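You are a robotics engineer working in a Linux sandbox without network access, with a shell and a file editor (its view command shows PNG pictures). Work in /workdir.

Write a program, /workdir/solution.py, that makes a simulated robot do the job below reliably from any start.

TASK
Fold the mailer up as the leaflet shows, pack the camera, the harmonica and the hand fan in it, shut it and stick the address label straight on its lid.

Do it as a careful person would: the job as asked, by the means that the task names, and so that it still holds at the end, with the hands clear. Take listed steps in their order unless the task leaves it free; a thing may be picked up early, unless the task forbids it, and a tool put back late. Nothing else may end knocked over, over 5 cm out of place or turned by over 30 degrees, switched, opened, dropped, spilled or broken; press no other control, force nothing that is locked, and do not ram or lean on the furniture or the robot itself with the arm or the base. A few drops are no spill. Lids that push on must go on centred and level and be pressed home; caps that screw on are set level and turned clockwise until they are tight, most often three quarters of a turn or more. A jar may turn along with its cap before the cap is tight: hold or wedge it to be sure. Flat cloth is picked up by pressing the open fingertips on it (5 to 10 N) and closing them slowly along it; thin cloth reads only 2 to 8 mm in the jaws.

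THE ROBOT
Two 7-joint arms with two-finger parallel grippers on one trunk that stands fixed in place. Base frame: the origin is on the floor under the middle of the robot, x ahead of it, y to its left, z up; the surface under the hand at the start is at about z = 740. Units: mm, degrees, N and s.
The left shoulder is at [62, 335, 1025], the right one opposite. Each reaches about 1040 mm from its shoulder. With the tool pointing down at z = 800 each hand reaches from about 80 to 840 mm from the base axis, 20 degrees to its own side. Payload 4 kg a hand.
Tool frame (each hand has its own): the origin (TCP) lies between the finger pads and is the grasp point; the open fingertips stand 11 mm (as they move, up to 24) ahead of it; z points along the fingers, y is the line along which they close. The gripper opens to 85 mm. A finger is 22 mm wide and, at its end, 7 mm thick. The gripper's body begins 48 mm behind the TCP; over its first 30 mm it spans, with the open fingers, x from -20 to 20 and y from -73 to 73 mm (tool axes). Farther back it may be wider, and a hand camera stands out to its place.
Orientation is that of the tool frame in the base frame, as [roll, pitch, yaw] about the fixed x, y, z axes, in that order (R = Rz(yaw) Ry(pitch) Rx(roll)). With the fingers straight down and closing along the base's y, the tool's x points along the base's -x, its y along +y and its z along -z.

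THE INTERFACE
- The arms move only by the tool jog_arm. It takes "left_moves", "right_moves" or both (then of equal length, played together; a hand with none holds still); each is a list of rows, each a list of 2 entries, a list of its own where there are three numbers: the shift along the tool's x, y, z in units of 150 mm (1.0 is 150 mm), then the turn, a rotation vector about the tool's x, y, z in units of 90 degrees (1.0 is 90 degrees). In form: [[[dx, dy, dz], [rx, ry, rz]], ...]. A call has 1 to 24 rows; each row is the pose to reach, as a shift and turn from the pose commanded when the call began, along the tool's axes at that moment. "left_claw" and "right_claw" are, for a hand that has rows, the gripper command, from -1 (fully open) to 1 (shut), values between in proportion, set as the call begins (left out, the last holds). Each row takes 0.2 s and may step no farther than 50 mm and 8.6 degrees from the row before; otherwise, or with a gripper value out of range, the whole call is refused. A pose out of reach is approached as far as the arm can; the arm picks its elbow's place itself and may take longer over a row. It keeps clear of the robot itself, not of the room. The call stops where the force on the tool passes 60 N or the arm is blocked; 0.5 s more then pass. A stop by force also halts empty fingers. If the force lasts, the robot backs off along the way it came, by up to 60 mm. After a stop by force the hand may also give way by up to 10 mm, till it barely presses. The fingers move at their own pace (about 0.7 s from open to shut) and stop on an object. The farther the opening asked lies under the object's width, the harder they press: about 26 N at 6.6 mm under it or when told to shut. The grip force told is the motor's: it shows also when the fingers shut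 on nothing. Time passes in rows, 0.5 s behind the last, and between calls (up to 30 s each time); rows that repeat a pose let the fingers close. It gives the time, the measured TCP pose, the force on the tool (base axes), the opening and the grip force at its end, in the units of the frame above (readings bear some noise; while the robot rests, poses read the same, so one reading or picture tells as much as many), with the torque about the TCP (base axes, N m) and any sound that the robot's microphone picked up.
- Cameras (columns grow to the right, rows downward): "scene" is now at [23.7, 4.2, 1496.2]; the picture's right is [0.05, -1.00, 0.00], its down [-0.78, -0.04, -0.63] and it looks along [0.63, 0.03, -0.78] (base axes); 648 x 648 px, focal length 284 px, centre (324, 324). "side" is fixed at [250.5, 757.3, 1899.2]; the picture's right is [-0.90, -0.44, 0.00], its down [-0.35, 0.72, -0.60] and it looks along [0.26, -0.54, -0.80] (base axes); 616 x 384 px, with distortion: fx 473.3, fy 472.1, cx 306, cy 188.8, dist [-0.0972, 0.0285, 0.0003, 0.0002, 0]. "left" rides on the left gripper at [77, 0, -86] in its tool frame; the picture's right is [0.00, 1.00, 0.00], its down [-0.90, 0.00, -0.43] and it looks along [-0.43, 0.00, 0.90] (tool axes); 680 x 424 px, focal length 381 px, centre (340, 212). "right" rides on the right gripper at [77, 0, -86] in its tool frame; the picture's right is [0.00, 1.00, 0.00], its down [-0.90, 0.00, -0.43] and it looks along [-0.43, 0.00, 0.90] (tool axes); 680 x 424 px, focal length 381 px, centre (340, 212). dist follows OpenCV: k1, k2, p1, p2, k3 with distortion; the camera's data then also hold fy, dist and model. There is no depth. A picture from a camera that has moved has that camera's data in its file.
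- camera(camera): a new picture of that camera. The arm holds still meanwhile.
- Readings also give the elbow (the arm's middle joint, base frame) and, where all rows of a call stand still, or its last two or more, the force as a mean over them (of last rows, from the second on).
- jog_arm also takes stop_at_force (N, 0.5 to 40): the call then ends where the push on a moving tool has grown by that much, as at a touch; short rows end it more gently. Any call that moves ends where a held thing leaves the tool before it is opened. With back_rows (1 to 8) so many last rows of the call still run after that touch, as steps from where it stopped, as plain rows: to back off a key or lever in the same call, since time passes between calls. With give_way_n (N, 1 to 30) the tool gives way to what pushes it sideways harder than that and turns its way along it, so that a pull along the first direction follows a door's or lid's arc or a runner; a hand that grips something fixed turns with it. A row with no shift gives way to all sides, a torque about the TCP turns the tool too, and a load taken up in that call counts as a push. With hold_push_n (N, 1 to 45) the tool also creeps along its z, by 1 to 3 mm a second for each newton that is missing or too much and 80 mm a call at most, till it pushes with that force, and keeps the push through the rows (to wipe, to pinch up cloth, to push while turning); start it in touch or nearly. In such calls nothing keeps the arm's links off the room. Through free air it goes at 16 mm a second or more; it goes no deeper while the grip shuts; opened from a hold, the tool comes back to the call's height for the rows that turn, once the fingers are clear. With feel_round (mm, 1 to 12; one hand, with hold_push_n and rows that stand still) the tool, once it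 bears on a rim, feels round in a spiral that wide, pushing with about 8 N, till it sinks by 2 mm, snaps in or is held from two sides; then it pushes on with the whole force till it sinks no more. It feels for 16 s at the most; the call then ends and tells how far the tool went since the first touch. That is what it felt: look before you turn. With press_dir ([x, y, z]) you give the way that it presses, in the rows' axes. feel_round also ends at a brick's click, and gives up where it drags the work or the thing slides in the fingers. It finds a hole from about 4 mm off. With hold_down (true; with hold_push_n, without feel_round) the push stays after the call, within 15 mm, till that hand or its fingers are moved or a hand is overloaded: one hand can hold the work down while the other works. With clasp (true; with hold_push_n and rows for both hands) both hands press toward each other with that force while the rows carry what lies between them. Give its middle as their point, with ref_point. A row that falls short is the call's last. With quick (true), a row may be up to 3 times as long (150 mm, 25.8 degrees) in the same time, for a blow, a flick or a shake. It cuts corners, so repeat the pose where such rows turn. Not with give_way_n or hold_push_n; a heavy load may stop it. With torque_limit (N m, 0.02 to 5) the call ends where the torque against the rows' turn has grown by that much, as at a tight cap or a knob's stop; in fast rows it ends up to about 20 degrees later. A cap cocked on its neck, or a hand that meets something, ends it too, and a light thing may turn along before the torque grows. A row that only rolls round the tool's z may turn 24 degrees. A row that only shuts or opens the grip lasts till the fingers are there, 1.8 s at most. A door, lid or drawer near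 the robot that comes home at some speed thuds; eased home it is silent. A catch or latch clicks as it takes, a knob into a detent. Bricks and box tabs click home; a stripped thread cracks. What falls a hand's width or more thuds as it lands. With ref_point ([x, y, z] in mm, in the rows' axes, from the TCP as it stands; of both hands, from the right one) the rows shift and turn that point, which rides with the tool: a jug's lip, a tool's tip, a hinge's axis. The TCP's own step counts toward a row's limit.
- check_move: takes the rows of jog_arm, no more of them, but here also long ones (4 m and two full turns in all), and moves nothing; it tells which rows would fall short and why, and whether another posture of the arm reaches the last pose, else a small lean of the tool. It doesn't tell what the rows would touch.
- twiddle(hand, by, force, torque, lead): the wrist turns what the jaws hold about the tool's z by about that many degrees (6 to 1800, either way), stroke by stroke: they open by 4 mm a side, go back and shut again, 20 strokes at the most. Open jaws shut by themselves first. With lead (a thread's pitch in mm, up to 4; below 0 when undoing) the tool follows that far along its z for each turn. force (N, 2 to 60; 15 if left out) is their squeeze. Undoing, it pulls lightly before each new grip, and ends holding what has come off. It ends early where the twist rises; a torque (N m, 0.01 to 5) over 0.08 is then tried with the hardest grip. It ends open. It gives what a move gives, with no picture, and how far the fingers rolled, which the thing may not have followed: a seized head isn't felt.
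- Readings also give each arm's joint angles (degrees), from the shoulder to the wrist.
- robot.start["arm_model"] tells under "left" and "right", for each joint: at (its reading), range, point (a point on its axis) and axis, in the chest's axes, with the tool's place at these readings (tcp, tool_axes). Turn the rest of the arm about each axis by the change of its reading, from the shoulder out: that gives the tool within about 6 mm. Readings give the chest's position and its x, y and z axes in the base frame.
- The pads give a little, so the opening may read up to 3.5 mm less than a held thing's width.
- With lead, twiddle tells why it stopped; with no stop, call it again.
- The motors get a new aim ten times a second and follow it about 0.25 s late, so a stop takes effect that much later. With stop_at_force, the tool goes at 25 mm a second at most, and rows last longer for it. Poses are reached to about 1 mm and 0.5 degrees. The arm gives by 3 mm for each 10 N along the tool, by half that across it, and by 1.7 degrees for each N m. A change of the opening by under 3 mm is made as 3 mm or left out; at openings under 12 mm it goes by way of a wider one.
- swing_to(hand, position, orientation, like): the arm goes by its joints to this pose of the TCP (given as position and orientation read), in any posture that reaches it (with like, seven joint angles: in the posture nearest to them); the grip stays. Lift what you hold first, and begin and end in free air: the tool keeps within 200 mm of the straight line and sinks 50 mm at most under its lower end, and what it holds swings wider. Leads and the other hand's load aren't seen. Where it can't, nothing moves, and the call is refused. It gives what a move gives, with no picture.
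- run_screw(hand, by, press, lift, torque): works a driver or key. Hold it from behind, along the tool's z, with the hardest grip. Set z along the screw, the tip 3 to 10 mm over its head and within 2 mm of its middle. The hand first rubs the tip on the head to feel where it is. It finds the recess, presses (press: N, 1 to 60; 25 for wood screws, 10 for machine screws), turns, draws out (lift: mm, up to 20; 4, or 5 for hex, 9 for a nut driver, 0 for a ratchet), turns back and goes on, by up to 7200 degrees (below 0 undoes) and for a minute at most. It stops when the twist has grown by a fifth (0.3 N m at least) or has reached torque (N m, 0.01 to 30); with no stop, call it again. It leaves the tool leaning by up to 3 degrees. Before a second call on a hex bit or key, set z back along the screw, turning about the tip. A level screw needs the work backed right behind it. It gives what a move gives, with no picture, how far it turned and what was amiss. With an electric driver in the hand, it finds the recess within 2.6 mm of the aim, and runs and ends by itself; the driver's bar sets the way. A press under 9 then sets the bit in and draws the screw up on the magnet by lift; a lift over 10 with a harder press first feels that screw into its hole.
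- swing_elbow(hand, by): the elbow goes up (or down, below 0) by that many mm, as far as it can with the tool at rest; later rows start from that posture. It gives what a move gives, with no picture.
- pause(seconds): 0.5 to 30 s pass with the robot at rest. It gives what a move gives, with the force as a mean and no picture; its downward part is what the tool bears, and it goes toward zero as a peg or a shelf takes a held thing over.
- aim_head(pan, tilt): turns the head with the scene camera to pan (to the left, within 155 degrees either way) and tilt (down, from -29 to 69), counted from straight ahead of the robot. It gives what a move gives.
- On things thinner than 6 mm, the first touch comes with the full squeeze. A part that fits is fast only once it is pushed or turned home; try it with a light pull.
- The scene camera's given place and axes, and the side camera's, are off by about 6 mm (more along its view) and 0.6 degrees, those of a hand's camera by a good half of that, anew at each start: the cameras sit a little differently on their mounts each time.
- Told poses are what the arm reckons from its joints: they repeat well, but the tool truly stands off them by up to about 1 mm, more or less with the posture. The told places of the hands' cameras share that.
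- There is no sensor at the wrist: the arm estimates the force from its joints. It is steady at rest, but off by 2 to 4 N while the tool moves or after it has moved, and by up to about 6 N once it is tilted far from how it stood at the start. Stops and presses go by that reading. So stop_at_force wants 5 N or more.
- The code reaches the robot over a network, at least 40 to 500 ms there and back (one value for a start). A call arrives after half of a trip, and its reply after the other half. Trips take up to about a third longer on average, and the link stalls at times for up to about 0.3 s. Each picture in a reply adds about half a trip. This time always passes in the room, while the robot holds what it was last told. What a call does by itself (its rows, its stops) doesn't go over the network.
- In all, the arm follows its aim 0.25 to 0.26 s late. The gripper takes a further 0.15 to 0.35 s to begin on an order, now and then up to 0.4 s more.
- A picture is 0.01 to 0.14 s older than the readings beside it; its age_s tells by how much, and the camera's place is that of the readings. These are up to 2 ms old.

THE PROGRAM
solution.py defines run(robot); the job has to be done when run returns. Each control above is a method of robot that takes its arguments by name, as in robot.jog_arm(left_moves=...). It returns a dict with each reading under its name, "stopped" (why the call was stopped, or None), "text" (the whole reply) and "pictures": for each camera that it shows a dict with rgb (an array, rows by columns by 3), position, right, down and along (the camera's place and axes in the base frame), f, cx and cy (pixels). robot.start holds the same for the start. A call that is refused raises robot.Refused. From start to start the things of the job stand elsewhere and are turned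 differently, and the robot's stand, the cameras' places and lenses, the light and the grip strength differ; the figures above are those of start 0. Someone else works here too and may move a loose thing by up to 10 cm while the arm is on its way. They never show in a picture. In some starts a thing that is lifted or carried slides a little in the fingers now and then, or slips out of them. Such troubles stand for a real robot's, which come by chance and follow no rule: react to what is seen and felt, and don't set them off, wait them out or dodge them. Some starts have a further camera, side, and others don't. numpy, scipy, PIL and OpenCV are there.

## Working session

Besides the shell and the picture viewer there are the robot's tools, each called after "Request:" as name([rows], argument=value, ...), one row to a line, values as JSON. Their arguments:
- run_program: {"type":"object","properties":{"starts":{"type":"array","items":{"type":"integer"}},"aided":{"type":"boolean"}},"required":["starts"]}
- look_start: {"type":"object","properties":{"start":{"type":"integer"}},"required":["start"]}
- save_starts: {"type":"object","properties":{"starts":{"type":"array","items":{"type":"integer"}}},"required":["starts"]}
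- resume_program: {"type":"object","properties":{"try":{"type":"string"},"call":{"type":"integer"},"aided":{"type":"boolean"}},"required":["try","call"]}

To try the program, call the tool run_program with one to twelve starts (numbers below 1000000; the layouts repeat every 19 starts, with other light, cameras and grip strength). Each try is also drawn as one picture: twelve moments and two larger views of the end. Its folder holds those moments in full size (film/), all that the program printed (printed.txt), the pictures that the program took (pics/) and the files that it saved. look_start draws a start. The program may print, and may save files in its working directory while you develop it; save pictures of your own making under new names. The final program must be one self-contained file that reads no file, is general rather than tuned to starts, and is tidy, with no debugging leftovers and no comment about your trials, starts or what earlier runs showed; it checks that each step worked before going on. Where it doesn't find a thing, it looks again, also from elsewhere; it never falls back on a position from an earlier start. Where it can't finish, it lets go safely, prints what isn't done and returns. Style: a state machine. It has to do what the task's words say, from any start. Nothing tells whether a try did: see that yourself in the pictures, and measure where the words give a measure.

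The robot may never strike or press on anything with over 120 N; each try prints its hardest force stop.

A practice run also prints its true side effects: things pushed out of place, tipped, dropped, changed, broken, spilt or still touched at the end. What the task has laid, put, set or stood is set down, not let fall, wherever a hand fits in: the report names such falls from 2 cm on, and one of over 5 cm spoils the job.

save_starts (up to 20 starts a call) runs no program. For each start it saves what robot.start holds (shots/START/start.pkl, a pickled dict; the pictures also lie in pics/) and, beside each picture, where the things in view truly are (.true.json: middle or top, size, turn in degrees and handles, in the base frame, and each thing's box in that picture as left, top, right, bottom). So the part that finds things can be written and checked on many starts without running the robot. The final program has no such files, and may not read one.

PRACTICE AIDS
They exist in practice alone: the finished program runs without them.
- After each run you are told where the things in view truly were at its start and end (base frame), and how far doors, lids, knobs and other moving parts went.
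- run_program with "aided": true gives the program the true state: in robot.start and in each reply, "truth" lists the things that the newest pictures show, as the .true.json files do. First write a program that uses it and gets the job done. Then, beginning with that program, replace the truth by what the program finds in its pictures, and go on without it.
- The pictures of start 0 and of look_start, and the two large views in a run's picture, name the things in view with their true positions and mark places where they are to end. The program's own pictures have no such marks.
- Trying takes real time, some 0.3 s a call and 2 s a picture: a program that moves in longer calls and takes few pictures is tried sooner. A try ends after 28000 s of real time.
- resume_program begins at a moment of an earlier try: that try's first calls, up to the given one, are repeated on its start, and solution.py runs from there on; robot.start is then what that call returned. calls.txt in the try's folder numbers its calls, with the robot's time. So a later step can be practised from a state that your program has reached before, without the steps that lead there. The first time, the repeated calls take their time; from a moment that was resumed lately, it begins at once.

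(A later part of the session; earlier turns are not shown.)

```bash
cd /workdir; cat src/d_poses.py
```

```text
# ---------------------------------------------------------------------------------------------------- poses
# Each takes the mailer's frame, mirrored for the right hand.

def pinch_front(box, v, angle, depth=27, lean=0):
    """Fingers on both faces of the front wall, which stands at an angle."""
    return box.swung(box.pose((-64, v, 69 - depth), 90, lean, 90), (-64, v, CARD / 2), (0, angle - 90, 0))


def under_front(box, angle, radius, lean, opening=38, up=0, height=0):
    """The open hand's near finger against the front wall's underside, so far up from its tip."""
    point = outside("front", -64 - radius, 35, front=angle)[0]
    return box.pose(point + height * UP, 90, lean, 180, (0, opening / 2, tip_reach(opening) - up))


def behind_lid(box, angle, v=99):
    """Fingertips under the lid's wing, with the back wall at an angle."""
    radius, lean, toward = (np.interp(angle, [17, 40, 60, 90, 112, 140], row) for row in (
        [130, 130, 126, 120, 120, 120], [74, 76, 72, 60, 52, 40], [90, 82, 72, 65, 60, 60]))
    return box.touch(outside("back", 64 + radius, v, back=angle), 90, lean, toward)


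def behind_front(box, angle, radius=57):
    spot = outside("front", -64 - radius, 35, front=angle)
    return box.touch(spot, 270, np.interp(angle, [70, 150], [20, 15]), 180)


def behind_front_ear(box, angle):
    spot = outside("front_ear", -102, 144, front=90, front_ear=angle)
    return box.touch(spot, 0, np.interp(angle, [-50, 60], [0, 15]), 90)


def behind_back_ear(box, wall, angle, gap=0):
    """Fingertips behind the ear of the back wall, which stands at an angle and gives way a little."""
    spot = outside("back_ear", 100, 144, back=wall - np.interp(angle, [0, 40], [0, 6]), back_ear=angle)
    return box.touch(spot, 0, 55, np.interp(angle, [60, 150], [88, 112]), gap)


def behind_side(box, angle, yaw=90):
    """Fingertips behind the three panels of a side wall, which stand in line at an angle."""
    spot = outside("inner", -20 * angle / 90, 225, outer=angle)
    return box.touch(spot, yaw, np.interp(angle, [35, 55, 90], [56, 58, 30]), np.interp(angle, [40, 90], [90, 105]))


def pinch_lid(box, depth=26, **angles):
    """Fingers on both faces of the lid's upper corner."""
    way = np.array([cos(55), sin(55), 0])
    tip = np.array([254, 90, CARD / 2]) - depth * way
    tip, wrist, camera = folded("lid", [tip, tip + way, tip + [way[1], -way[0], 0]], angles)
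    return box.pinch(tip, wrist - tip, camera - tip)


def pinch_flap(box, lid, flap=0, depth=28):
    """Fingers on both faces of the tuck flap, with the back wall upright."""
    way = np.array([cos(25), sin(25), 0])
    tip = np.array([320 - depth, 35, CARD / 2])
    angles = {"back": 90, "lid": lid, "flap": flap}
    tip, wrist, camera = folded("flap", [tip, tip + way, tip + [way[1], -way[0], 0]], angles)
    return box.pinch(tip, wrist - tip, camera - tip)


def pinch_tab(frame, point, slope, slant):
    """Fingers on both faces of the label's near edge, which slopes up toward the robot.

    At a slant of 90 they lie along that edge, from the left; at 180 they come straight at it."""
    to_tab, to_left = np.array([-cos(slope), 0, sin(slope)]), np.array([0.0, 1.0, 0.0])
    return frame.pinch(point, sin(slant) * to_left - cos(slant) * to_tab, sin(slant) * to_tab + cos(slant) * to_left)


def wrist_of(pose):
    return backed(pose, WRIST_TO_TCP)[0]


def shoulder_of(side):
    return np.array([62.0, 335.0 * side, 1025.0])


def arm_span(side, pose):
    return np.linalg.norm(wrist_of(pose) - shoulder_of(side))


def over(side, point, yaw, ref, reach=700):
    """The tool's point ref at a point on the table, with the fingers leaning as little as the arm's reach asks for."""
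    toward = azimuth(shoulder_of(side) - ROOM.place(point))

    def awkward(lean):
        pose = ROOM.pose(point, yaw, lean, toward, ref)
        span, from_raised_elbow = arm_span(side, pose), arm_span(side, raised(pose, -UPPER_ARM))
        return max(0, span - reach) + max(0, 265 - span) + max(0, 385 - from_raised_elbow) + 0.1 * abs(lean)
    return ROOM.pose(point, yaw, min(range(-24, 45), key=awkward), toward, ref)


def watching(side, point, yaw, distance):
    """That hand's camera looking straight at a point."""
    return over(side, point, yaw, LENS + distance * SIGHT)


def gripping_yaw(item):
    return wrap(item["yaw"] + 85, 180) - 85


def gripping(item):
    """The right hand's pose with its fingertips at both sides of an item, just off the table."""
    pose = over(RIGHT, (item["x"], item["y"], 50), gripping_yaw(item), (0, 0, tip_reach(item["width"])), 717)
    return raised(pose, 3 - 50 + np.abs(pose[1][2, :2]) @ [11, item["width"] / 2])


def peeling_angles(feeder):
    """The slant of the fingers on the label, and the steepest slope to lift it at, that suit the left arm."""
    def cramped(angles):
        slant, steepest = angles
        poses = pinch_tab(feeder, (-37, 24, FEEDER_TOP), 0, slant), pinch_tab(feeder, (2, 24, FEEDER_TOP + 115), steepest, slant)
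        spans = [arm_span(LEFT, pose) for pose in poses]
        bend = math.degrees(math.acos((wrist_of(poses[0]) - shoulder_of(LEFT)) @ poses[0][1][:, 2] / spans[0]))
        hooked = bend + 0.11 * spans[0] - 195
        return max(0, max(spans) - 700) + max(0, 300 - min(spans)) + max(0, hooked) + 0.1 * (slant - steepest)
    return min(((slant, steepest) for slant in range(100, 150, 4) for steepest in range(60, 91, 5)), key=cramped)


# ---------------------------------------------------------------------------------------------------- planning

# Where the left hand goes lower than the feeder's top while the box is folded, in the mailer's frame.
LOW_HAND = [(-122, 135), (-49, 272), (-13, 300), (0, 307), (132, 298), (147, 205), (119, 130)]
# Where the right hand goes lower than an item's top.
LOWEST_HAND = [(150, -165), (150, -235), (226, -235), (226, -165)]


def along_outline(corners, spacing=20):
    corners = np.array(corners, float)[:, :2]
    ends = zip(corners, np.roll(corners, -1, axis=0))
    return np.pad(np.vstack([np.linspace(a, b, 2 + int(math.dist(a, b) / spacing)) for a, b in ends]), ((0, 0), (0, 1)))


def room_map(free):
    """How far each cell of the map lies inside the free area; negative outside of it."""
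    within, without = (cv2.distanceTransform(np.uint8(mask), cv2.DIST_L2, 5) for mask in (free, ~free))
    return CELL * (within - without)


def room_by(thing, length, width, points, shift=0):
    """How far points keep from a thing's footprint, whose middle may lie ahead of the thing's place."""
    gaps = np.abs(Frame.of(thing).local(points)[:, :2] - [shift, 0]) - [length / 2, width / 2]
    return np.min(np.linalg.norm(np.maximum(gaps, 0), axis=1) + np.minimum(gaps.max(axis=1), 0))


def room_by_feeder(label, points):
    return room_by(label, 140, 120, points, shift=27)


def sheet_points():
    """Points round the panels that stay on the table while the mailer is slid by its front wall."""
    half = np.vstack([along_outline(OUTLINES[panel]) for panel in ("flap", "wing", "back_ear", "outer", "inner")])
    return np.vstack([half, half * [1, -1, 1]])


def sliding_way(mailer, spot):
    return [{name: mailer[name] + share * (spot[name] - mailer[name]) for name in spot} for share in np.linspace(1, 0.1, 7)]


def in_the_way(items, mailer, spot):
    """The names of the items that the mailer would meet on its way to a spot, or the hand that lifts its lid there."""
    sheet = sheet_points()
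    swept = np.vstack([Frame.of(place).place(sheet) for place in sliding_way(mailer, spot)])
    swept = np.vstack([swept, Frame.of(spot).place(along_outline(LOWEST_HAND))])
    return [name for name, item in items.items() if room_by(item, item["length"], item["width"], swept) < 6]


def sliding_hand(mailer):
    return RIGHT if mailer["yaw"] > 30 else LEFT


def choose_spot(bare, mailer, label, items):
    """The place to fold the mailer on: room for the sheet and its way there, and both wrists within reach."""
    table_room, sheet, low_hand = room_map(bare), sheet_points(), along_outline(LOW_HAND)
    left, right = ROOM, ROOM.mirrored(RIGHT)
    poses = [(LEFT, pinch_front(left, 35, 68)), (RIGHT, behind_front(right, 50, 62)),
             (RIGHT, backed(behind_lid(right, 17), 85)), (RIGHT, behind_lid(right, 48, 200)), (RIGHT, behind_lid(right, 142)),
             (RIGHT, pinch_lid(right, -25, back=60)), (RIGHT, pinch_lid(right, back=90, lid=-41))]
    poses += [(box.side, pinch_front(box, 35, angle)) for box in [ROOM.mirrored(sliding_hand(mailer))] for angle in (68, 132)]
    poses += [(box.side, behind_back_ear(box, 65, angle)) for box in (left, right) for angle in (0, 150)]
    poses += [(box.side, behind_front_ear(box, angle)) for box in (left, right) for angle in (-60, 0)]
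    wrists, shoulders = ROOM.local([wrist_of(pose) for _, pose in poses]), [shoulder_of(side) for side, _ in poses]

    def room(place):
        return np.nan_to_num(sample(table_room, map_cells(Frame.of(place).place(sheet))[None])).min()

    def cost(spot):
        spans = np.linalg.norm(Frame.of(spot).place(wrists) - shoulders, axis=1)
        total = 2 * max(0, spans.max() - 710) + 2 * max(0, 265 - spans.min()) + 3 * max(0, 14 - room(spot))
        total += 0.3 * max(0, 16 - room_by_feeder(label, Frame.of(spot).place(low_hand))) ** 2
        return total + 0.06 * math.hypot(spot["x"] - 455, spot["y"]) + 0.4 * abs(spot["yaw"])

    def way_cost(spot):
        squeeze = min(6, room(mailer)) - min(map(room, sliding_way(mailer, spot)))
        return 3 * max(0, squeeze) + 7 * len(in_the_way(items, mailer, spot))

    spots = [{"x": float(x), "y": float(y), "yaw": float(yaw)}
             for x in range(390, 521, 6) for y in range(-170, 71, 10) for yaw in range(-30, 16, 5)]
    return min(sorted(spots, key=cost)[:400], key=lambda spot: cost(spot) + way_cost(spot))


def free_place(bare, mailer, spot, items, name):
    """The nearest place for an item that is clear of the other items and of the mailer's way."""
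    parts = [part for place in [mailer, *sliding_way(mailer, spot)] for part in mailer_shape({**mailer, **place})]
    parts += [item_shape(item)[0] for other, item in items.items() if other != name]
    parts += [Frame.of(spot).place(along_outline(LOWEST_HAND))]
    room = room_map(bare & (cover(MAP_SIZE, [map_cells(part) for part in parts]) == 0))
    points = map_points(0)[..., :2]
    costs = np.linalg.norm(points - [items[name]["x"], items[name]["y"]], axis=2)
    costs += 20 * np.maximum(0, items[name]["length"] / 2 + 35 - room) + 20 * np.maximum(0, points[..., 0] - 700)
    return points[np.unravel_index(costs.argmin(), MAP_SIZE)]


def closing_spot(spot, label):
    """The place to pack and shut the box on: straight ahead of the robot, as far as the feeder allows."""
    outline = along_outline(cuboid(180, 216, 0, 0)[[0, 2, 6, 4]])
    spots = [{"x": max(462.0, spot["x"] - 15), "y": float(y), "yaw": 0.0} for y in range(10, -61, -10)]
    return next((spot for spot in spots if room_by_feeder(label, Frame.of(spot).place(outline)) > 25), spots[-1])
```

```bash
cd /workdir; sed -n 1,380p src/e_job.py
```

```text
# ---------------------------------------------------------------------------------------------------- the job

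# Where each item goes in the box: u, v, the yaw of its length, and the items that it lies on.
PACKING = {"camera": (4, 24, 0, ()), "harmonica": (4, -33, 0, ()), "hand fan": (-8, 0, 90, ("camera", "harmonica"))}


def require(condition, complaint):
    if not condition:
        raise Trouble(complaint)


class Job:
    """What is known of the things, and the action of each state."""

    def __init__(self, robot):
        self.arms = Arms(robot)
        self.eyes = Eyes(self.arms)
        self.mailer = self.label = self.spot = self.bare = self.grasp = self.hold = None
        self.items = {}
        self.locked = {}
        self.rolled = set()
        self.holding = {}

    # ---- looking and holding

    def box(self, side=LEFT):
        return Frame.of(self.mailer, side)

    def park(self, *sides, height=150):
        """Takes hands to their places beside the mailer, from where their cameras see it."""
        arms = self.arms
        goals = {side: Frame(self.mailer["x"], self.mailer["y"], 0, side).pose((-25, 215, 300), 0, 40, 90) for side in sides}
        away = {side: goal for side, goal in goals.items() if np.linalg.norm(goal[0] - arms.aim[side][0]) > 30}
        try:
            arms.travel(away, height, dict.fromkeys(away, 0))
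            tangled = list(filter(arms.wound_up, away))
        except OutOfReach:
            tangled = list(away)
        for side in tangled:
            arms.unwind(side)
            arms.travel({side: goals[side]}, 300)

    def look(self, expected=None, hands=None):
        """Brings the mailer's place up to date, and the angles of creases that were worked since the last look."""
        expected = expected or {}
        hands = [side for side in HAND if side not in self.holding] if hands is None else hands
        self.park(*hands)
        views = [self.eyes.view(camera) for camera in ("scene", *(HAND[side] for side in hands))]
        self.mailer, _ = self.eyes.follow(views, {**self.mailer, **expected}, list(expected))
        self.mailer.update(self.locked)

    def pinch(self, side, what):
        width = self.arms.grip(side, 0)
        self.holding[side] = what
        require(1.5 < width < 5.5, f"the {what} is not in the fingers")

    def let_go(self, side, opening=45, distance=70):
        if self.holding.pop(side, None):
            self.arms.grip(side, opening)
            self.arms.back_off(side, distance)

    def hold_front(self, side, lean=15):
        """Pinches the front wall upright with that hand, which keeps the mailer from sliding."""
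        if self.holding.get(side) == "front wall":
            return
        if self.holding.get(-side) == "front wall":
            self.let_go(-side)
            self.look()
        box, v, angle = self.box(side), 55 - (lean - 15) * 0.3, self.mailer["front"]
        self.arms.travel({side: pinch_front(box, v, angle, -10, lean)}, 110, {side: 40})
        self.arms.go(side, pinch_front(box, v, angle, 27, lean), step=15)
        self.pinch(side, "front wall")
        self.arms.go(side, pinch_front(box, v, 90, 27, lean), step=12, swing=5)
        self.mailer["front"] = 90.0

    def press(self, side, u, v, yaw, lean, toward, depth=8, drag=(0, 0, 0)):
        """Holds the flat mailer down with the fingertips, and takes the sideways strain out of the arm."""
        arms, box = self.arms, self.box(side)
        above, near, down = (box.pose((u, v, z), yaw, lean, toward) for z in (40, 12, -depth))
        arms.travel({side: above}, 100, {side: 0})
        arms.go(side, near, down, step=6)
        strain = (arms.force(side) - box.way(drag)) * [1, 1, 0]
        arms.go(side, (down[0] + 0.5 * strain, down[1]), step=4)
        self.holding[side] = "base"

    def release(self, side):
        self.holding.pop(side)
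        self.arms.lift(side, 25, step=12)
        self.arms.back_off(side, 50)

    def slide(self, side, spot):
        """Slides the mailer by the pinched front wall."""
        held = self.arms.aim[side]
        there = carried(held, self.mailer, spot)
        self.arms.go(side, raised(held, 3), raised(there, 3), there, step=12, swing=3)
        self.mailer.update(spot)

    # ---- getting ready

    def search(self, find, sides, last=None):
        """Looks over the table with the hands' cameras, first where a thing was last seen, till it is found."""
        for side in sides:
            places = [(x, side * y) for y in (330, 120, 520) for x in (540, 750, 400)]
            for x, y in ([(last["x"], last["y"])] if last else []) + places:
                self.arms.travel({side: watching(side, (x, y, 0), 20 * side, 440)}, 300, {side: 85})
                thing = find(self.table_view(side))
                if thing:
                    return thing
            self.arms.travel({side: aside(side)}, 300)
        return None

    def table_view(self, side):
        """A view from that hand in which the mailer is not taken for an item."""
        view = self.eyes.view(HAND[side])
        if self.mailer:
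            view.hide(self.eyes.silhouette(view, mailer_shape(self.mailer)))
        return view

    def survey(self):
        """Finds the mailer, calibrates the cameras on it, and finds the label and the items."""
        arms, eyes = self.arms, self.eyes
        for side in (RIGHT, LEFT):
            if arms.wound_up(side):
                arms.unwind(side)
            arms.travel({side: aside(side)}, 300)
        views = [eyes.view("scene")]
        mailer = eyes.find_blank(views[0]) or self.search(eyes.find_blank, HAND)
        require(mailer, "the mailer was not found")
        x, y, _ = Frame.of(mailer).place((60, 0, 0))
        for point, yaw, toward in (((60, 200, 320), 170, 130), ((-60, 200, 320), 10, 90)):
            goals = {side: Frame(min(x, 560), y, 0, side).pose(point, yaw, 35, toward) for side in HAND}
            arms.travel(goals, 300, dict.fromkeys(HAND, 0))
            views += [eyes.view(HAND[side]) for side in HAND]
        self.mailer, found = eyes.calibrate(views, mailer)
        require(found > 0.4, "the views of the mailer do not agree")
        self.label = eyes.find_label(views[0]) or self.search(eyes.find_label, [LEFT])
        require(self.label, "the label was not found")
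        self.search(self.spy_items, [RIGHT])
        parts = [item_shape(item)[0] for item in self.items.values()]
        self.bare = eyes.bare_table(views[0], parts + mailer_shape(self.mailer))

    def spy_items(self, view):
        """Notes the items that a view shows, and tells whether all are known."""
        found = {name: self.eyes.find_item(view, name) for name in ITEMS if name not in self.items}
        self.items.update({name: item for name, item in found.items() if item})
        return len(self.items) == len(ITEMS)

    def make_room(self):
        """Picks the spot to fold the mailer on, and sets aside the items that are in its way."""
        arms = self.arms
        self.spot = choose_spot(self.bare, self.mailer, self.label, self.items)
        for name in in_the_way(self.items, self.mailer, self.spot):
            self.pick(name)
            grasp = self.grasp
            x, y = free_place(self.bare, self.mailer, self.spot, self.items, name)
            goal = grasp[0] + [x - self.items[name]["x"], y - self.items[name]["y"], 0], grasp[1]
            arms.go(RIGHT, raised(grasp, 35), raised(goal, 35), step=25, carrying=True)
            self.set_down(name, goal, 30)
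            arms.lift(RIGHT, 100)
            self.items[name].update(x=x, y=y)

    # ---- folding the box

    def raise_front(self):
        """Scoops up the front wall, slides the mailer to its spot by it, and creases it."""
        arms, side = self.arms, sliding_hand(self.mailer)
        if self.mailer["front"] > 55:
            self.hold_front(side, lean=0)
        else:
            self.gather_front(side)
        self.park(-side)
        self.slide(side, self.spot)
        self.look({"front": 90.0})
        require(apart(self.mailer, self.spot) < 25, "the mailer did not follow the hand")
        box, held = self.box(side), arms.aim[side]
        angles = [*range(97, 133, 7), *range(124, 67, -8)]
        arms.go(side, *(box.swung(held, (-64, 0, CARD / 2), (0, angle - 90, 0)) for angle in angles))
        self.mailer["front"] = 68.0

    def gather_front(self, side):
        """Gets a finger under the front wall and leads it up into the jaws, while the other hand holds the base."""
        arms = self.arms
        for _ in range(3):
            box, toward = self.box(side), 90 - max(0, -side * self.mailer["yaw"])
            arms.travel({-side: box.mirrored(-side).pose((35, -20, 40), toward + 90, 42, toward),
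                         side: under_front(box, 0, 73, 6.5, height=45)}, 120, {side: 38, -side: 0})
            seen = self.mailer["front"] < 10 and self.eyes.find_blank(self.eyes.view("scene"))
            if not seen or apart(seen, self.mailer) < 6:
                break
            self.mailer = seen
            self.look()
        self.press(-side, 35, -20, toward + 90, 42, toward, depth=9, drag=(4, 0, 0))
        angle = self.mailer["front"]
        if angle < 10:
            arms.go(side, *(under_front(box, 0, 73, 6.5, height=height) for height in (6, -4)), step=6)
            arms.go(side, under_front(box, 0, 60, 6.5, height=-4), *(under_front(box, a, 60, 6.5) for a in (0, 6)), step=3)
            scoop = ((14, 59, 7), (22, 58, 9), (30, 58, 11), (38, 58, 12), (46, 59, 12))
            arms.go(side, *(under_front(box, *key) for key in scoop), step=5)
            arms.go(side, under_front(box, 34, 70, 12), under_front(box, 26, 80, 12), step=15)
            angle = 17
        arms.grip(side, 60)
        lead = [(angle - 2, 76, 12)] + [(a, np.interp(a, [25, 55], [61, 65]), np.interp(a, [30, 55], [12, 3]))
                                        for a in np.linspace(angle - 2, 55, 5)]
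        arms.go(side, *(under_front(box, *key, 60, 15) for key in lead), pinch_front(box, 35, 90), step=6)
        self.pinch(side, "front wall")
        self.mailer["front"] = 90.0
        self.release(-side)
        arms.back_off(-side, 100)

    def raise_back(self):
        """Tips the mailer to get a finger under the lid, and bends the back wall up by the lid."""
        arms = self.arms
        angle = max(17, self.mailer["back"] - 8)
        if angle == 17:
            self.hold_front(LEFT, lean=0)
            box, held = self.box(), arms.aim[LEFT]
            tipped = [box.swung(held, (0, 247, 0), (-roll, 0, 0)) for roll in (5, 10, 14)]
            arms.go(LEFT, *tipped, step=15)
            arms.travel({RIGHT: backed(behind_lid(self.box(RIGHT), angle), 85)}, 120, {RIGHT: 0})
            arms.go(RIGHT, behind_lid(self.box(RIGHT), angle), step=20)
            arms.go(LEFT, *tipped[1::-1], held, step=12)
            self.let_go(LEFT, 40)
            self.press(LEFT, -10, 20, 0, 22, 140)
            self.look({"back": 17.0}, hands=[])
            box = self.box(RIGHT)
            arms.go(RIGHT, *(behind_lid(box, a) for a in [*range(24, 105, 8), *range(98, 25, -8)]))
            self.release(LEFT)
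            angle = 26
        else:
            self.let_go(LEFT)
            arms.travel({RIGHT: behind_lid(self.box(RIGHT), angle, 200)}, 120, {RIGHT: 0})
            arms.go(RIGHT, behind_lid(self.box(RIGHT), angle), step=20)
        self.press(LEFT, -5, 182, 25, 35, 90)
        self.look({"back": angle + 15}, hands=[])
        box = self.box(RIGHT)
        arms.go(RIGHT, *(behind_lid(box, a) for a in [*np.arange(angle + 6, 105, 8), *np.linspace(110, 142, 6)]))
        arms.wait(2.5)
        arms.go(RIGHT, *(behind_lid(box, a) for a in range(134, 49, -6)), behind_lid(box, 48, 200))
        self.release(LEFT)
        self.look({"back": 65.0, "front": 68.0})
        require(self.mailer["back"] > 55, "the back wall does not stay up")

    def set_front(self):
        """Bends the front wall far over, so that it springs back to upright."""
        arms = self.arms
        side = RIGHT if arm_span(RIGHT, behind_front(self.box(RIGHT), 50, 62)) > 252 else LEFT
        self.press(-side, 28, 0, 0, 40, 95)
        self.look(hands=[])
        box = self.box(side)
        start = min(50, self.mailer["front"] - 15)
        arms.travel({side: box.pose((-90, 190, 130), 180, 10, 120)}, 130, {side: 0})
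        arms.travel({side: behind_front(box, start, 62)}, 130)
        arms.go(side, *(behind_front(box, angle) for angle in [*np.arange(start + 12, 143, 8), *range(145, 175, 3)]))
        arms.wait(2)
        arms.go(side, *(behind_front(box, angle) for angle in range(166, 75, -6)), behind_front(box, 76, 110))
        self.release(-side)
        arms.travel({side: box.pose((-40, 260, 150), 120, 30, 90)}, 150)
        self.look({"front": 90.0, ("front_ear", LEFT): -40.0, ("front_ear", RIGHT): -40.0})
        require(self.mailer["front"] > 78, "the front wall does not stay up")

    def fold_ears(self, side):
        """Folds that side's two ears far over, so that they spring back to square."""
        arms = self.arms
        self.hold_front(-side)
        box, wall = self.box(side), self.mailer["back"]
        if self.mailer["back_ear", side] < 60:
            arms.travel({side: backed(behind_back_ear(box, wall, 0, 18), 45)}, 150, {side: 0})
            arms.go(side, behind_back_ear(box, wall, 0, 18), step=20)
            arms.go(side, *(behind_back_ear(box, wall, angle) for angle in [*range(0, 151, 10), *range(138, 50, -12)]),
                    behind_back_ear(box, wall, 54, 25))
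        if self.mailer["front_ear", side] < 60:
            arms.travel({side: behind_front_ear(box, -60)}, 100, {side: 0})
            arms.go(side, *(behind_front_ear(box, angle) for angle in range(-50, 171, 11)))
            arms.wait(2)
            arms.go(side, *(behind_front_ear(box, angle) for angle in range(160, 60, -10)))
            arms.lift(side, 70)
        self.look({("back_ear", side): 80.0, ("front_ear", side): 90.0})
        require(min(self.mailer["back_ear", side], self.mailer["front_ear", side]) > 60, "an ear does not stay in")

    def raise_side(self, side):
        """Tips the mailer to get a finger under that side's wall, and bends it up."""
        arms = self.arms
        if side in self.rolled or self.mailer["outer", side] > 28:
            return
        self.hold_front(-side)
        box, held = self.box(side), arms.aim[-side]
        pivot = 247 if self.mailer["outer", -side] < 15 else 104
        roll = math.degrees(math.asin(118 / (pivot + 247)))
        end = (pivot + 247) * cos(roll) - pivot
        tipped = [box.swung(held, (0, -pivot, 0), (roll * share, 0, 0)) for share in (0.25, 0.5, 0.75, 1)]
        arms.travel({side: box.pose((0, end + 50, 140), 90, 55, 90)}, 150, {side: 0})
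        arms.go(-side, *tipped, step=15, swing=4)
        arms.go(side, box.pose((0, end + 22, 76), 90, 55, 90), box.pose((0, end - 22, 60), 90, 55, 90), step=20)
        arms.move({-side: [*tipped[2::-1], held], side: [behind_side(box, 35)]}, step=8, swing=3)
        arms.go(side, *(behind_side(box, angle) for angle in range(40, 91, 5)))
        arms.wait(1)
        arms.go(side, *(behind_side(box, angle) for angle in range(82, 33, -8)))
        arms.back_off(side, 60)
        self.look({("outer", side): 44.0})
        require(self.mailer["outer", side] > 36, "a side wall does not stay up")

    def hold_lid(self, side):
        """Pinches the lid and pulls the back wall upright by it, pressing the mailer on the table."""
        arms = self.arms
        self.hold_front(-side)
        box, wall = self.box(side), self.mailer["back"]
        resting = {"back": wall, "lid": self.mailer["lid"]}

        def held(angle, sink=0):
            return raised(pinch_lid(box, back=angle, lid=min(0, 82 - angle)), -sink)

        arms.travel({side: pinch_lid(box, -25, **resting)}, 200, {side: 60})
        arms.go(side, pinch_lid(box, **resting), step=15)
        self.pinch(side, "lid")
        arms.go(side, *(held(angle) for angle in np.linspace(wall, 96, 7)))
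        for sink in range(4, 13, 2):
            arms.go(side, held(96, sink))
            if arms.force(side)[2] > 18:
                break
        self.mailer.update(back=87.0, lid=-5.0)
        self.let_go(-side)

    def lock_side(self, side):
        """Rolls that side's inner wall in till its tabs click home; the first while the back wall is held upright."""
        arms = self.arms
        if ("inner", side) in self.locked:
            return
        if ("inner", -side) not in self.locked:
            self.hold_lid(-side)
        else:
            self.hold_front(-side, lean=38)
            if self.holding.get(side) == "lid":
                arms.go(side, *(pinch_lid(self.box(side), back=90, lid=lid) for lid in (-20, -27, -34, -41, -34, -26, -20)))
                self.let_go(side, 60)
        self.look({"lid": -12.0, "back": 90.0})
        self.roll_in(side)
        self.look({("outer", side): 90.0, ("top", side): 90.0, ("inner", side): 90.0})
        require(min(self.mailer[panel, side] for panel in ("outer", "top", "inner")) > 70, "an inner wall is not locked")
        self.locked.update({(panel, side): 90.0 for panel in ("outer", "top", "inner", "front_ear", "back_ear")})
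        self.mailer.update(self.locked)

    def roll_in(self, side):
        arms, box = self.arms, self.box(side)

        def behind(bend):
            spot = outside("inner", -20, 179.2 + np.interp(bend, [0, 90], [49, 46]), outer=91, top=bend / 2, inner=bend / 2)
            lean, toward = np.interp(bend, [20, 60], [17, 8]), np.interp(bend, [20, 60], [115, 180])
            return box.pose(spot[0], 0, lean, toward, (0, -35.3, tip_reach(56)))

        def astride(opening, rock, depth):
            toward = 180 + math.degrees(math.atan2(rock, 8))
            return box.pose((-20, 105, 70), 0, math.hypot(8, rock), toward, (0, opening / 2, tip_reach(opening) - depth))

        def spanning(bend, outer):
            """The pose and the opening with one finger on the inner wall's face and one outside, so far from the middle."""
            radius = np.interp(bend, [0, 90], [42, 33])
            v, z = 96.3 - radius * cos(bend) - 1.5 * sin(bend), 72.1 - radius * sin(bend) + 1.5 * cos(bend)
            return box.pose((-20, v, z), 0, 8, 180, (0, (v - outer) / 2, tip_reach(outer - v))), outer - v

        if side in self.rolled:
            pose, opening = spanning(14, 112)
            way = [box.swung(box.swung(pose, (-20, 0, 60), (0, tilt / 3, 0)), (0, 103.2, 0), (-tilt, 0, 0))
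                   for tilt in range(56, -1, -7)]
            arms.travel({side: backed(way[0], 60)}, 150, {side: opening})
            arms.go(side, *way, step=10)
        else:
            start = behind_side(box, np.clip(self.mailer["outer", side] - 9, 10, 33))
            arms.travel({side: backed(start, 50)}, 150, {side: 0})
            arms.go(side, start, step=25)
            arms.go(side, *(behind_side(box, angle) for angle in range(40, 91, 5)),
                    *(behind_side(box, 90, yaw) for yaw in range(82, -1, -8)))
            arms.grip(side, 56)
            arms.go(side, *(behind(bend) for bend in range(30, 91, 10)), step=8)
            self.rolled.add(side)
        self.mailer.update({("outer", side): 50.0, ("top", side): 50.0, ("inner", side): 30.0})
        for pose, opening in map(spanning, (14, 28, 40, 52), (112, 107, 105.5, 105.5)):
            arms.go(side, pose, grip=opening, step=4)
            require(arms.force(side)[2] < 22, "an inner wall jams")
        arms.go(side, astride(39, 5, 40), grip=39, step=4, swing=3)
        arms.go(side, astride(28, 5, 38), grip=28, step=1)
```

```bash
cd /workdir; sed -n 380,740p src/e_job.py
```

```text
        arms.go(side, astride(28, 5, 38), grip=28, step=1)
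        clicks = arms.clicks
        for opening, pull in ((18, 6), (14, 2), (14, 2)):
            if self.holding[-side] == "lid":
                arms.shift(-side, box.way((-pull, 0, 0)), step=3)
            arms.go(side, astride(opening, 5, 35), grip=opening, step=1)
            arms.go(side, astride(opening, 24, 26), step=1.5, swing=2)
            arms.go(side, astride(opening, opening - 11, 40), step=1, swing=1.3)
            if arms.clicks >= clicks + 2:
                break
        arms.grip(side, 40)
        arms.back_off(side, 70)

    def seat_walls(self):
        """Squares the box to the robot and presses the tops of both side walls home."""
        arms = self.arms
        self.hold_front(LEFT)
        self.slide(LEFT, closing_spot(self.spot, self.label))
        self.let_go(LEFT)
        self.look()
        for side in HAND:
            above, near, down = (self.box(side).pose((0, 99, z), 0, 0, 90) for z in (120, 76, 61))
            arms.travel({side: above}, 120, {side: 0})
            arms.go(side, near, step=20)
            arms.go(side, down, step=4)
            arms.go(side, above)
            self.park(side)
        self.locked.update(front=90.0, back=90.0)
        self.look({"lid": -15.0})

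    # ---- packing

    def pick(self, name):
        """Grips an item with the right hand, following it if it is moved."""
        arms, eyes = self.arms, self.eyes
        item = self.items.get(name)
        for _ in range(6):
            item = item or self.search(lambda view: eyes.find_item(view, name), [RIGHT], self.items.get(name))
            require(item, f"the {name} was not found")
            arms.travel({RIGHT: watching(RIGHT, (item["x"], item["y"], 0), gripping_yaw(item), 260)}, 110, {RIGHT: 85})
            self.items[name], item = item, eyes.find_item(self.table_view(RIGHT), name, item)
            if item and apart(item, self.items[name], 180) < 15:
                self.items[name], self.grasp = item, gripping(item)
                arms.go(RIGHT, raised(self.grasp, 65), raised(self.grasp, 40), grip=min(85, item["width"] + 38))
                if eyes.likeness(self.table_view(RIGHT), item) > 0.45:
                    break
        else:
            raise Trouble(f"the {name} does not stay where it was seen")
        require(not arms.go(RIGHT, self.grasp, step=10, stop_at_force=14), f"the fingers came down on the {name}")
        width = arms.grip(RIGHT, 0)
        item.update(min(ITEMS[name], key=lambda size: abs(size["width"] - width)), taper=item["taper"])
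        if not self.has(name):
            arms.grip(RIGHT, 85)
            raise Trouble(f"the {name} is not in the fingers")
        self.holding[RIGHT] = name

    def has(self, name):
        """Whether the fingers stand as far apart as that item is wide, or the label thick."""
        if name == "label":
            return 0.15 < self.arms.opening(LEFT) < 1.5
        return abs(self.arms.opening(RIGHT) - self.items[name]["width"]) < 6

    def set_down(self, name, pose, margin):
        """Lowers an item till it bears, at about that pose, and opens the fingers by a margin."""
        arms = self.arms
        arms.go(RIGHT, raised(pose, 14), step=20, carrying=True)
        arms.go(RIGHT, raised(pose, -6), step=4, carrying=True, stop_at_force=7)
        require(self.has(name), f"the {name} slipped from the fingers")
        require(arms.pose(RIGHT)[0][2] < pose[0][2] + 8, f"the {name} does not go all the way down")
        arms.grip(RIGHT, arms.opening(RIGHT) + margin)
        self.holding.pop(RIGHT, None)

    def pack(self, name):
        """Carries an item in over the right wall, in front of the lid's wing, and sets it down in its place."""
        self.pick(name)
        arms, box, reach = self.arms, self.box(RIGHT), tip_reach(self.items[name]["width"])
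        (position, axes), (u, v, yaw, below) = self.grasp, PACKING[name]
        rest = CARD + max((self.items[other]["height"] for other in below), default=0)
        lean, clearance = math.degrees(math.atan2(axes[2, 0], -axes[2, 2])), position[2] + reach * axes[2, 2] - TABLE

        def at(u, v, z):
            return box.pose((u, -v, z + clearance), yaw, lean, yaw, (0, 0, reach))

        gate, above = at(u - 45, -250, 105), [at(u - 20, v, 105), at(u, v, 80)]
        arms.lift(RIGHT, 50, carrying=True)
        arms.travel({RIGHT: gate}, 80, carrying=True)
        arms.go(RIGHT, *above, carrying=True)
        self.set_down(name, at(u, v, rest), 9)
        arms.go(RIGHT, *above[::-1], gate)
        self.look()

    # ---- shutting

    def hold_flap(self, side):
        """Pinches the tuck flap, stands the lid upright by it and presses the box on the table."""
        if self.holding.get(side) == "tuck flap":
            return
        arms = self.arms
        if -side in self.holding:
            self.let_go(-side, 60)
            self.park(-side, height=300)
            self.look({"lid": -8.0})
        box, lid, flap = self.box(side), self.mailer["lid"], self.mailer["flap"]
        arms.travel({side: pinch_flap(box, lid, flap, depth=-15)}, 300, {side: 70})
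        arms.go(side, pinch_flap(box, lid, flap), step=15)
        self.pinch(side, "tuck flap")
        arms.go(side, *(pinch_flap(box, lid * share, flap * share) for share in np.linspace(1, 0, 4)))
        for _ in range(4):
            arms.lift(side, -2)
            if arms.force(side)[2] > 8:
                break
        self.mailer.update(lid=0.0, flap=0.0)

    def fold_wing(self, side):
        """Folds that side's wing far over, so that it springs back to square."""
        arms = self.arms
        self.hold_flap(-side)
        box = self.box(side)

        def push(angle, gap=0):
            return box.touch(outside("wing", 208, 137, back=90, wing=angle), 25, 60, np.interp(angle, [40, 165], [85, 125]), gap)

        arms.travel({side: backed(push(0, 16), 45)}, 150, {side: 0})
        arms.go(side, push(0, 16), step=20)
        arms.go(side, *(push(angle) for angle in range(0, 171, 10)))
        arms.wait(2)
        arms.go(side, *(push(angle) for angle in range(160, 60, -10)))
        arms.back_off(side, 80)
        self.look({("wing", side): 95.0})
        require(self.mailer["wing", side] > 84, "a wing does not stay in")

    def fold_flap(self):
        side = next(iter(self.holding), RIGHT)
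        self.hold_flap(side)
        box = self.box(side)
        self.arms.go(side, *(pinch_flap(box, -flap / 4, flap) for flap in [*range(0, 101, 10), *range(90, 45, -10)]))
        self.let_go(side, 40, distance=50)
        self.arms.go(side, *(pinch_flap(box, -flap / 4, flap, depth=-35) for flap in range(50, -1, -10)))
        self.park(side, height=300)
        self.look({"flap": 45.0, "lid": -10.0})
        require(self.mailer["flap"] > 25, "the tuck flap does not stay folded")

    def shut_lid(self):
        """The open left hand spans flap and lid and leads them in, against a right finger behind the back wall."""
        arms, box, opening = self.arms, self.box(), 68
        near_tip = (0, opening / 2, tip_reach(opening))
        lid, flap = self.mailer["lid"], self.mailer["flap"]

        def stop(gap):
            return self.box(RIGHT).touch(outside("back", 112, 0, back=90), 90, 60, 62, gap)

        def span(lid, flap, radius=47, gap=0):
            spot, normal = outside("flap", 257.3 + radius, 0, back=90, lid=lid, flap=flap)
            spot = spot + gap * normal
            on_lid, lid_normal = outside("lid", 200, 0, back=90, lid=lid)
            clear = (lean for lean in range(40) if (spot + opening * np.array([cos(lean), 0, sin(lean)]) - on_lid) @ lid_normal > 0)
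            return box.pose(spot, 90, next(clear, 0) if lid > 35 else 0, 180, near_tip)

        def on_top(z, u=-75):
            return box.pose((u, 0, z), 90, 0, 180, near_tip)

        arms.travel({RIGHT: backed(stop(25), 170)}, 120, {RIGHT: 0})
        arms.go(RIGHT, stop(25))
        arms.travel({LEFT: span(lid, flap, 40, 25)}, 290, {LEFT: opening})
        arms.go(LEFT, span(lid, flap, 40), step=10)
        arms.go(LEFT, *(span(*key) for key in np.linspace((lid, flap, 40), (25, 62, 45), 9)))
        arms.go(RIGHT, stop(6), stop(-1), step=6)
        arms.go(LEFT, *(span(*key) for key in np.linspace((25, 62), (45, 95), 9)))
        arms.go(LEFT, *(span(*key) for key in np.linspace((45, 95), (52, 115), 6)))
        arms.go(LEFT, span(56, 114), span(60, 112), span(64, 110))
        arms.go(LEFT, span(68, 107, 39), span(72, 104, 31), span(76, 101, 23))
        arms.go(LEFT, on_top(88, -70), on_top(80), on_top(70), step=3)
        arms.move({LEFT: [on_top(90)], RIGHT: [stop(25)]}, step=4)
        arms.move({LEFT: [on_top(180)], RIGHT: [backed(stop(25), 150)]})
        self.look({"lid": 90.0, "flap": 90.0})
        require(self.mailer["lid"] > 79 and self.mailer["flap"] > 70, "the lid does not stay shut")
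        self.mailer.update(lid=90.0, flap=90.0)

    # ---- labelling

    def peel_label(self):
        """Pinches a corner of the label's free edge, folds it up and peels the label off its feeder from there."""
        arms, eyes = self.arms, self.eyes
        if LEFT in self.holding:
            return
        for _ in range(4):
            arms.travel({LEFT: watching(LEFT, (self.label["x"], self.label["y"], FEEDER_TOP), 20, 250)}, 200, {LEFT: 85})
            seen = eyes.find_label(eyes.view("left")) or self.search(eyes.find_label, [LEFT], self.label)
            require(seen, "the label was not found")
            moved, self.label = apart(seen, self.label), seen
            if moved < 15:
                break
        feeder = Frame.of(self.label)
        require(np.linalg.norm(feeder.origin - self.box().origin) > 160, "the label is not on its feeder")
        slant, steepest = peeling_angles(feeder)
        for depth in (19, 14, 9):
            along = LABEL[0] / 2 - depth + 11 * sin(slant)
            astride = pinch_tab(feeder, (-along - 1, 24, FEEDER_TOP + 1), 12, slant)
            arms.travel({LEFT: backed(astride, 55)}, 170 if depth == 19 else 0, {LEFT: 22})
            if not arms.go(LEFT, astride, step=12, stop_at_force=7):
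                break
        else:
            raise Trouble("the fingers met the feeder")
        arms.grip(LEFT, 0)
        require(self.has("label"), "the label is not in the fingers")
        self.holding[LEFT], self.grasp, self.hold = "label", astride, {"along": along, "across": 24.0, "slant": slant}

        def at(middle, tab):
            point = (15 - 30 * cos(middle) - (along - 15) * cos(tab), 24, FEEDER_TOP + 30 * sin(middle) + (along - 15) * sin(tab))
            return pinch_tab(feeder, point, min(tab, steepest), slant)

        arms.go(LEFT, *(at(0, tab) for tab in range(20, 91, 10)), carrying=True)
        arms.go(LEFT, *(at(middle, 90) for middle in (5, 10, 20, 35, 50, 65)), step=3, carrying=True)
        arms.go(LEFT, raised(at(65, 90), 65), step=3, carrying=True)

    def on_label(self, height):
        """The edge of a right fingertip over the far part of the label, leaning away from the left hand."""
        return self.box(RIGHT).pose((33, 12, LID_TOP + height), -10, 30, 80)

    def see_label(self, cameras, flat):
        """Where the label lies on the lid, going by so much of its length from its far edge."""
        views = [self.eyes.view(camera) for camera in cameras]
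        label = {"flat": flat, **{name: self.mailer[name] for name in ("x", "y", "yaw")}}
        label, found = self.eyes.fit(views, "label on card", label_shape, label, {"x": 15, "y": 15, "yaw": 8})
        print('   label',self.box().local([label['x'],label['y'],0])[:2].round(1),round(label['yaw']-self.mailer['yaw'],1),found)
        require(found > 0.3, "the label is not seen on the lid")
        return label

    def lay_label(self):
        """Lays the label's far half on the lid, turns it till it lies straight there, and holds it down."""
        arms, box, hold = self.arms, self.box(), self.hold

        def leaning(slack, angle, slope):
            """The label leans on its far edge at an angle and sags by some slack, with the pinched part at a slope."""
            chord = hold["along"] + LABEL[0] / 2 - slack
            point = (LABEL[0] / 2 - chord * cos(angle), hold["across"], LID_TOP + chord * sin(angle))
            return pinch_tab(box, point, slope, hold["slant"])

        self.park(RIGHT)
        arms.go(LEFT, pinch_tab(box, (10, 24, 200), 90, hold["slant"]), step=25, carrying=True)
        arms.go(LEFT, raised(leaning(0, 63, 56), 25), step=15, carrying=True)
        keys = ((-2, 63, 56), (-1, 52, 60), (3, 44, 72), (9, 38, 82), (17, 30, 90))
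        arms.go(LEFT, *(leaning(*key) for key in keys), step=3)
        for _ in range(4):
            label = self.see_label(["right"], 24)
            if abs(label["yaw"] - self.mailer["yaw"]) < 1 and apart(label, self.mailer) < 7:
                break
            arms.go(LEFT, carried(arms.aim[LEFT], label, self.mailer), step=3, swing=2)
        arms.travel({RIGHT: self.on_label(35)}, 150, {RIGHT: 0})
        arms.go(RIGHT, self.on_label(14), self.on_label(-6), step=4)
        require(arms.force(RIGHT)[2] > 6, "the label is not held down")

    def press_label(self):
        """Lets the label slide off the fingers lengthwise and presses it down all over."""
        arms = self.arms
        if self.holding.pop(LEFT, None):
            arms.grip(LEFT, 12)
            arms.shift(LEFT, self.box().way((-35, 0, 0)), step=4)
            arms.back_off(LEFT, 60, step=20)
            self.park(LEFT, height=200)
            arms.lift(RIGHT, 35, step=10)
        self.look({"lid": 90.0})
        label = Frame.of(self.see_label(CAMERAS, LABEL[0]))
        arms.travel({RIGHT: label.pose((34, 0, LID_TOP + 30))}, 120, {RIGHT: 0})
        for u in (34, 12, -12, -34):
            depth = 6 + (34 - u) / 30
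            heights = (12, 2, -depth, -depth, -depth, 12)
            for row in ((0, 21, 42), (-21, -42)):
                arms.go(RIGHT, *(label.pose((u, v, LID_TOP + height)) for v in row for height in heights))
        arms.lift(RIGHT, 60)
        self.look({"lid": 90.0})
        require(self.mailer["lid"] > 79, "the lid does not stay shut")
        require(abs(self.see_label(CAMERAS, LABEL[0])["yaw"] - self.mailer["yaw"]) < 6, "the label is not straight")

    # ---- trouble

    def put_back(self, side, name):
        """Takes an item or the label back to where it was picked up."""
        self.arms.travel({side: raised(self.grasp, 35)}, 115 if name in ITEMS else 200, carrying=True)
        if name in ITEMS:
            self.set_down(name, self.grasp, 30)
        else:
            self.arms.go(side, raised(self.grasp, 5), step=10)

    def recover(self, for_good):
        """Lets go, draws the hands clear and looks at the mailer anew. The label is kept for another try."""
        arms = self.arms
        arms.aim = {side: arms.pose(side) for side in HAND}
        for side in HAND:
            held = self.holding.pop(side, "base")
            if held in (*ITEMS, "label") and self.has(held):
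                if held == "label" and not for_good:
                    self.holding[side] = held
                    arms.lift(side, 50, step=10)
                    continue
                self.put_back(side, held)
            if held != "base":
                arms.grip(side, min(85, arms.opening(side) + 30))
            arms.back_off(side, 70, step=20)
        for side in HAND:
            if side not in self.holding:
                arms.unwind(side)
        if self.mailer:
            self.look({name: self.mailer[name] for name in FOLDS if name not in self.locked})


# Each state's action, what it is applied to, and the state that follows once its check is passed.
STATES = {
    "find the things": (Job.survey, (), "make room"),
    "make room": (Job.make_room, (), "raise the front wall"),
    "raise the front wall": (Job.raise_front, (), "raise the back wall"),
    "raise the back wall": (Job.raise_back, (), "set the front wall upright"),
    "set the front wall upright": (Job.set_front, (), "fold the right ears in"),
    "fold the right ears in": (Job.fold_ears, (RIGHT,), "fold the left ears in"),
    "fold the left ears in": (Job.fold_ears, (LEFT,), "raise the left wall"),
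    "raise the left wall": (Job.raise_side, (LEFT,), "raise the right wall"),
    "raise the right wall": (Job.raise_side, (RIGHT,), "lock the left wall"),
    "lock the left wall": (Job.lock_side, (LEFT,), "lock the right wall"),
    "lock the right wall": (Job.lock_side, (RIGHT,), "press the walls home"),
    "press the walls home": (Job.seat_walls, (), "pack the camera"),
    "pack the camera": (Job.pack, ("camera",), "pack the harmonica"),
    "pack the harmonica": (Job.pack, ("harmonica",), "pack the hand fan"),
    "pack the hand fan": (Job.pack, ("hand fan",), "fold the right wing"),
    "fold the right wing": (Job.fold_wing, (RIGHT,), "fold the left wing"),
    "fold the left wing": (Job.fold_wing, (LEFT,), "fold the tuck flap"),
    "fold the tuck flap": (Job.fold_flap, (), "shut the lid"),
    "shut the lid": (Job.shut_lid, (), "peel the label"),
    "peel the label": (Job.peel_label, (), "lay the label on"),
    "lay the label on": (Job.lay_label, (), "press the label down"),
    "press the label down": (Job.press_label, (), None),
}
# The state to go back to after trouble, where that is not the same one.
FALLBACKS = {"lock the left wall": "raise the left wall", "lock the right wall": "raise the right wall",
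             "lay the label on": "peel the label"}
TRIES = 4


def run(robot):
    job, state, failures = Job(robot), next(iter(STATES)), Counter()
    while state:
        action, arguments, following = STATES[state]
        try:
            action(job, *arguments)
            state = following
        except Trouble as trouble:
            failures[state] += 1
            for_good = failures[state] == TRIES
            for _ in range(2):
                with suppress(Trouble):
                    job.recover(for_good)
                    break
            if for_good:
                undone = list(STATES)[list(STATES).index(state):]
                print(f"Stopped because {trouble}. Not done: {', '.join(undone)}.")
                return
            state = FALLBACKS.get(state, state)
```

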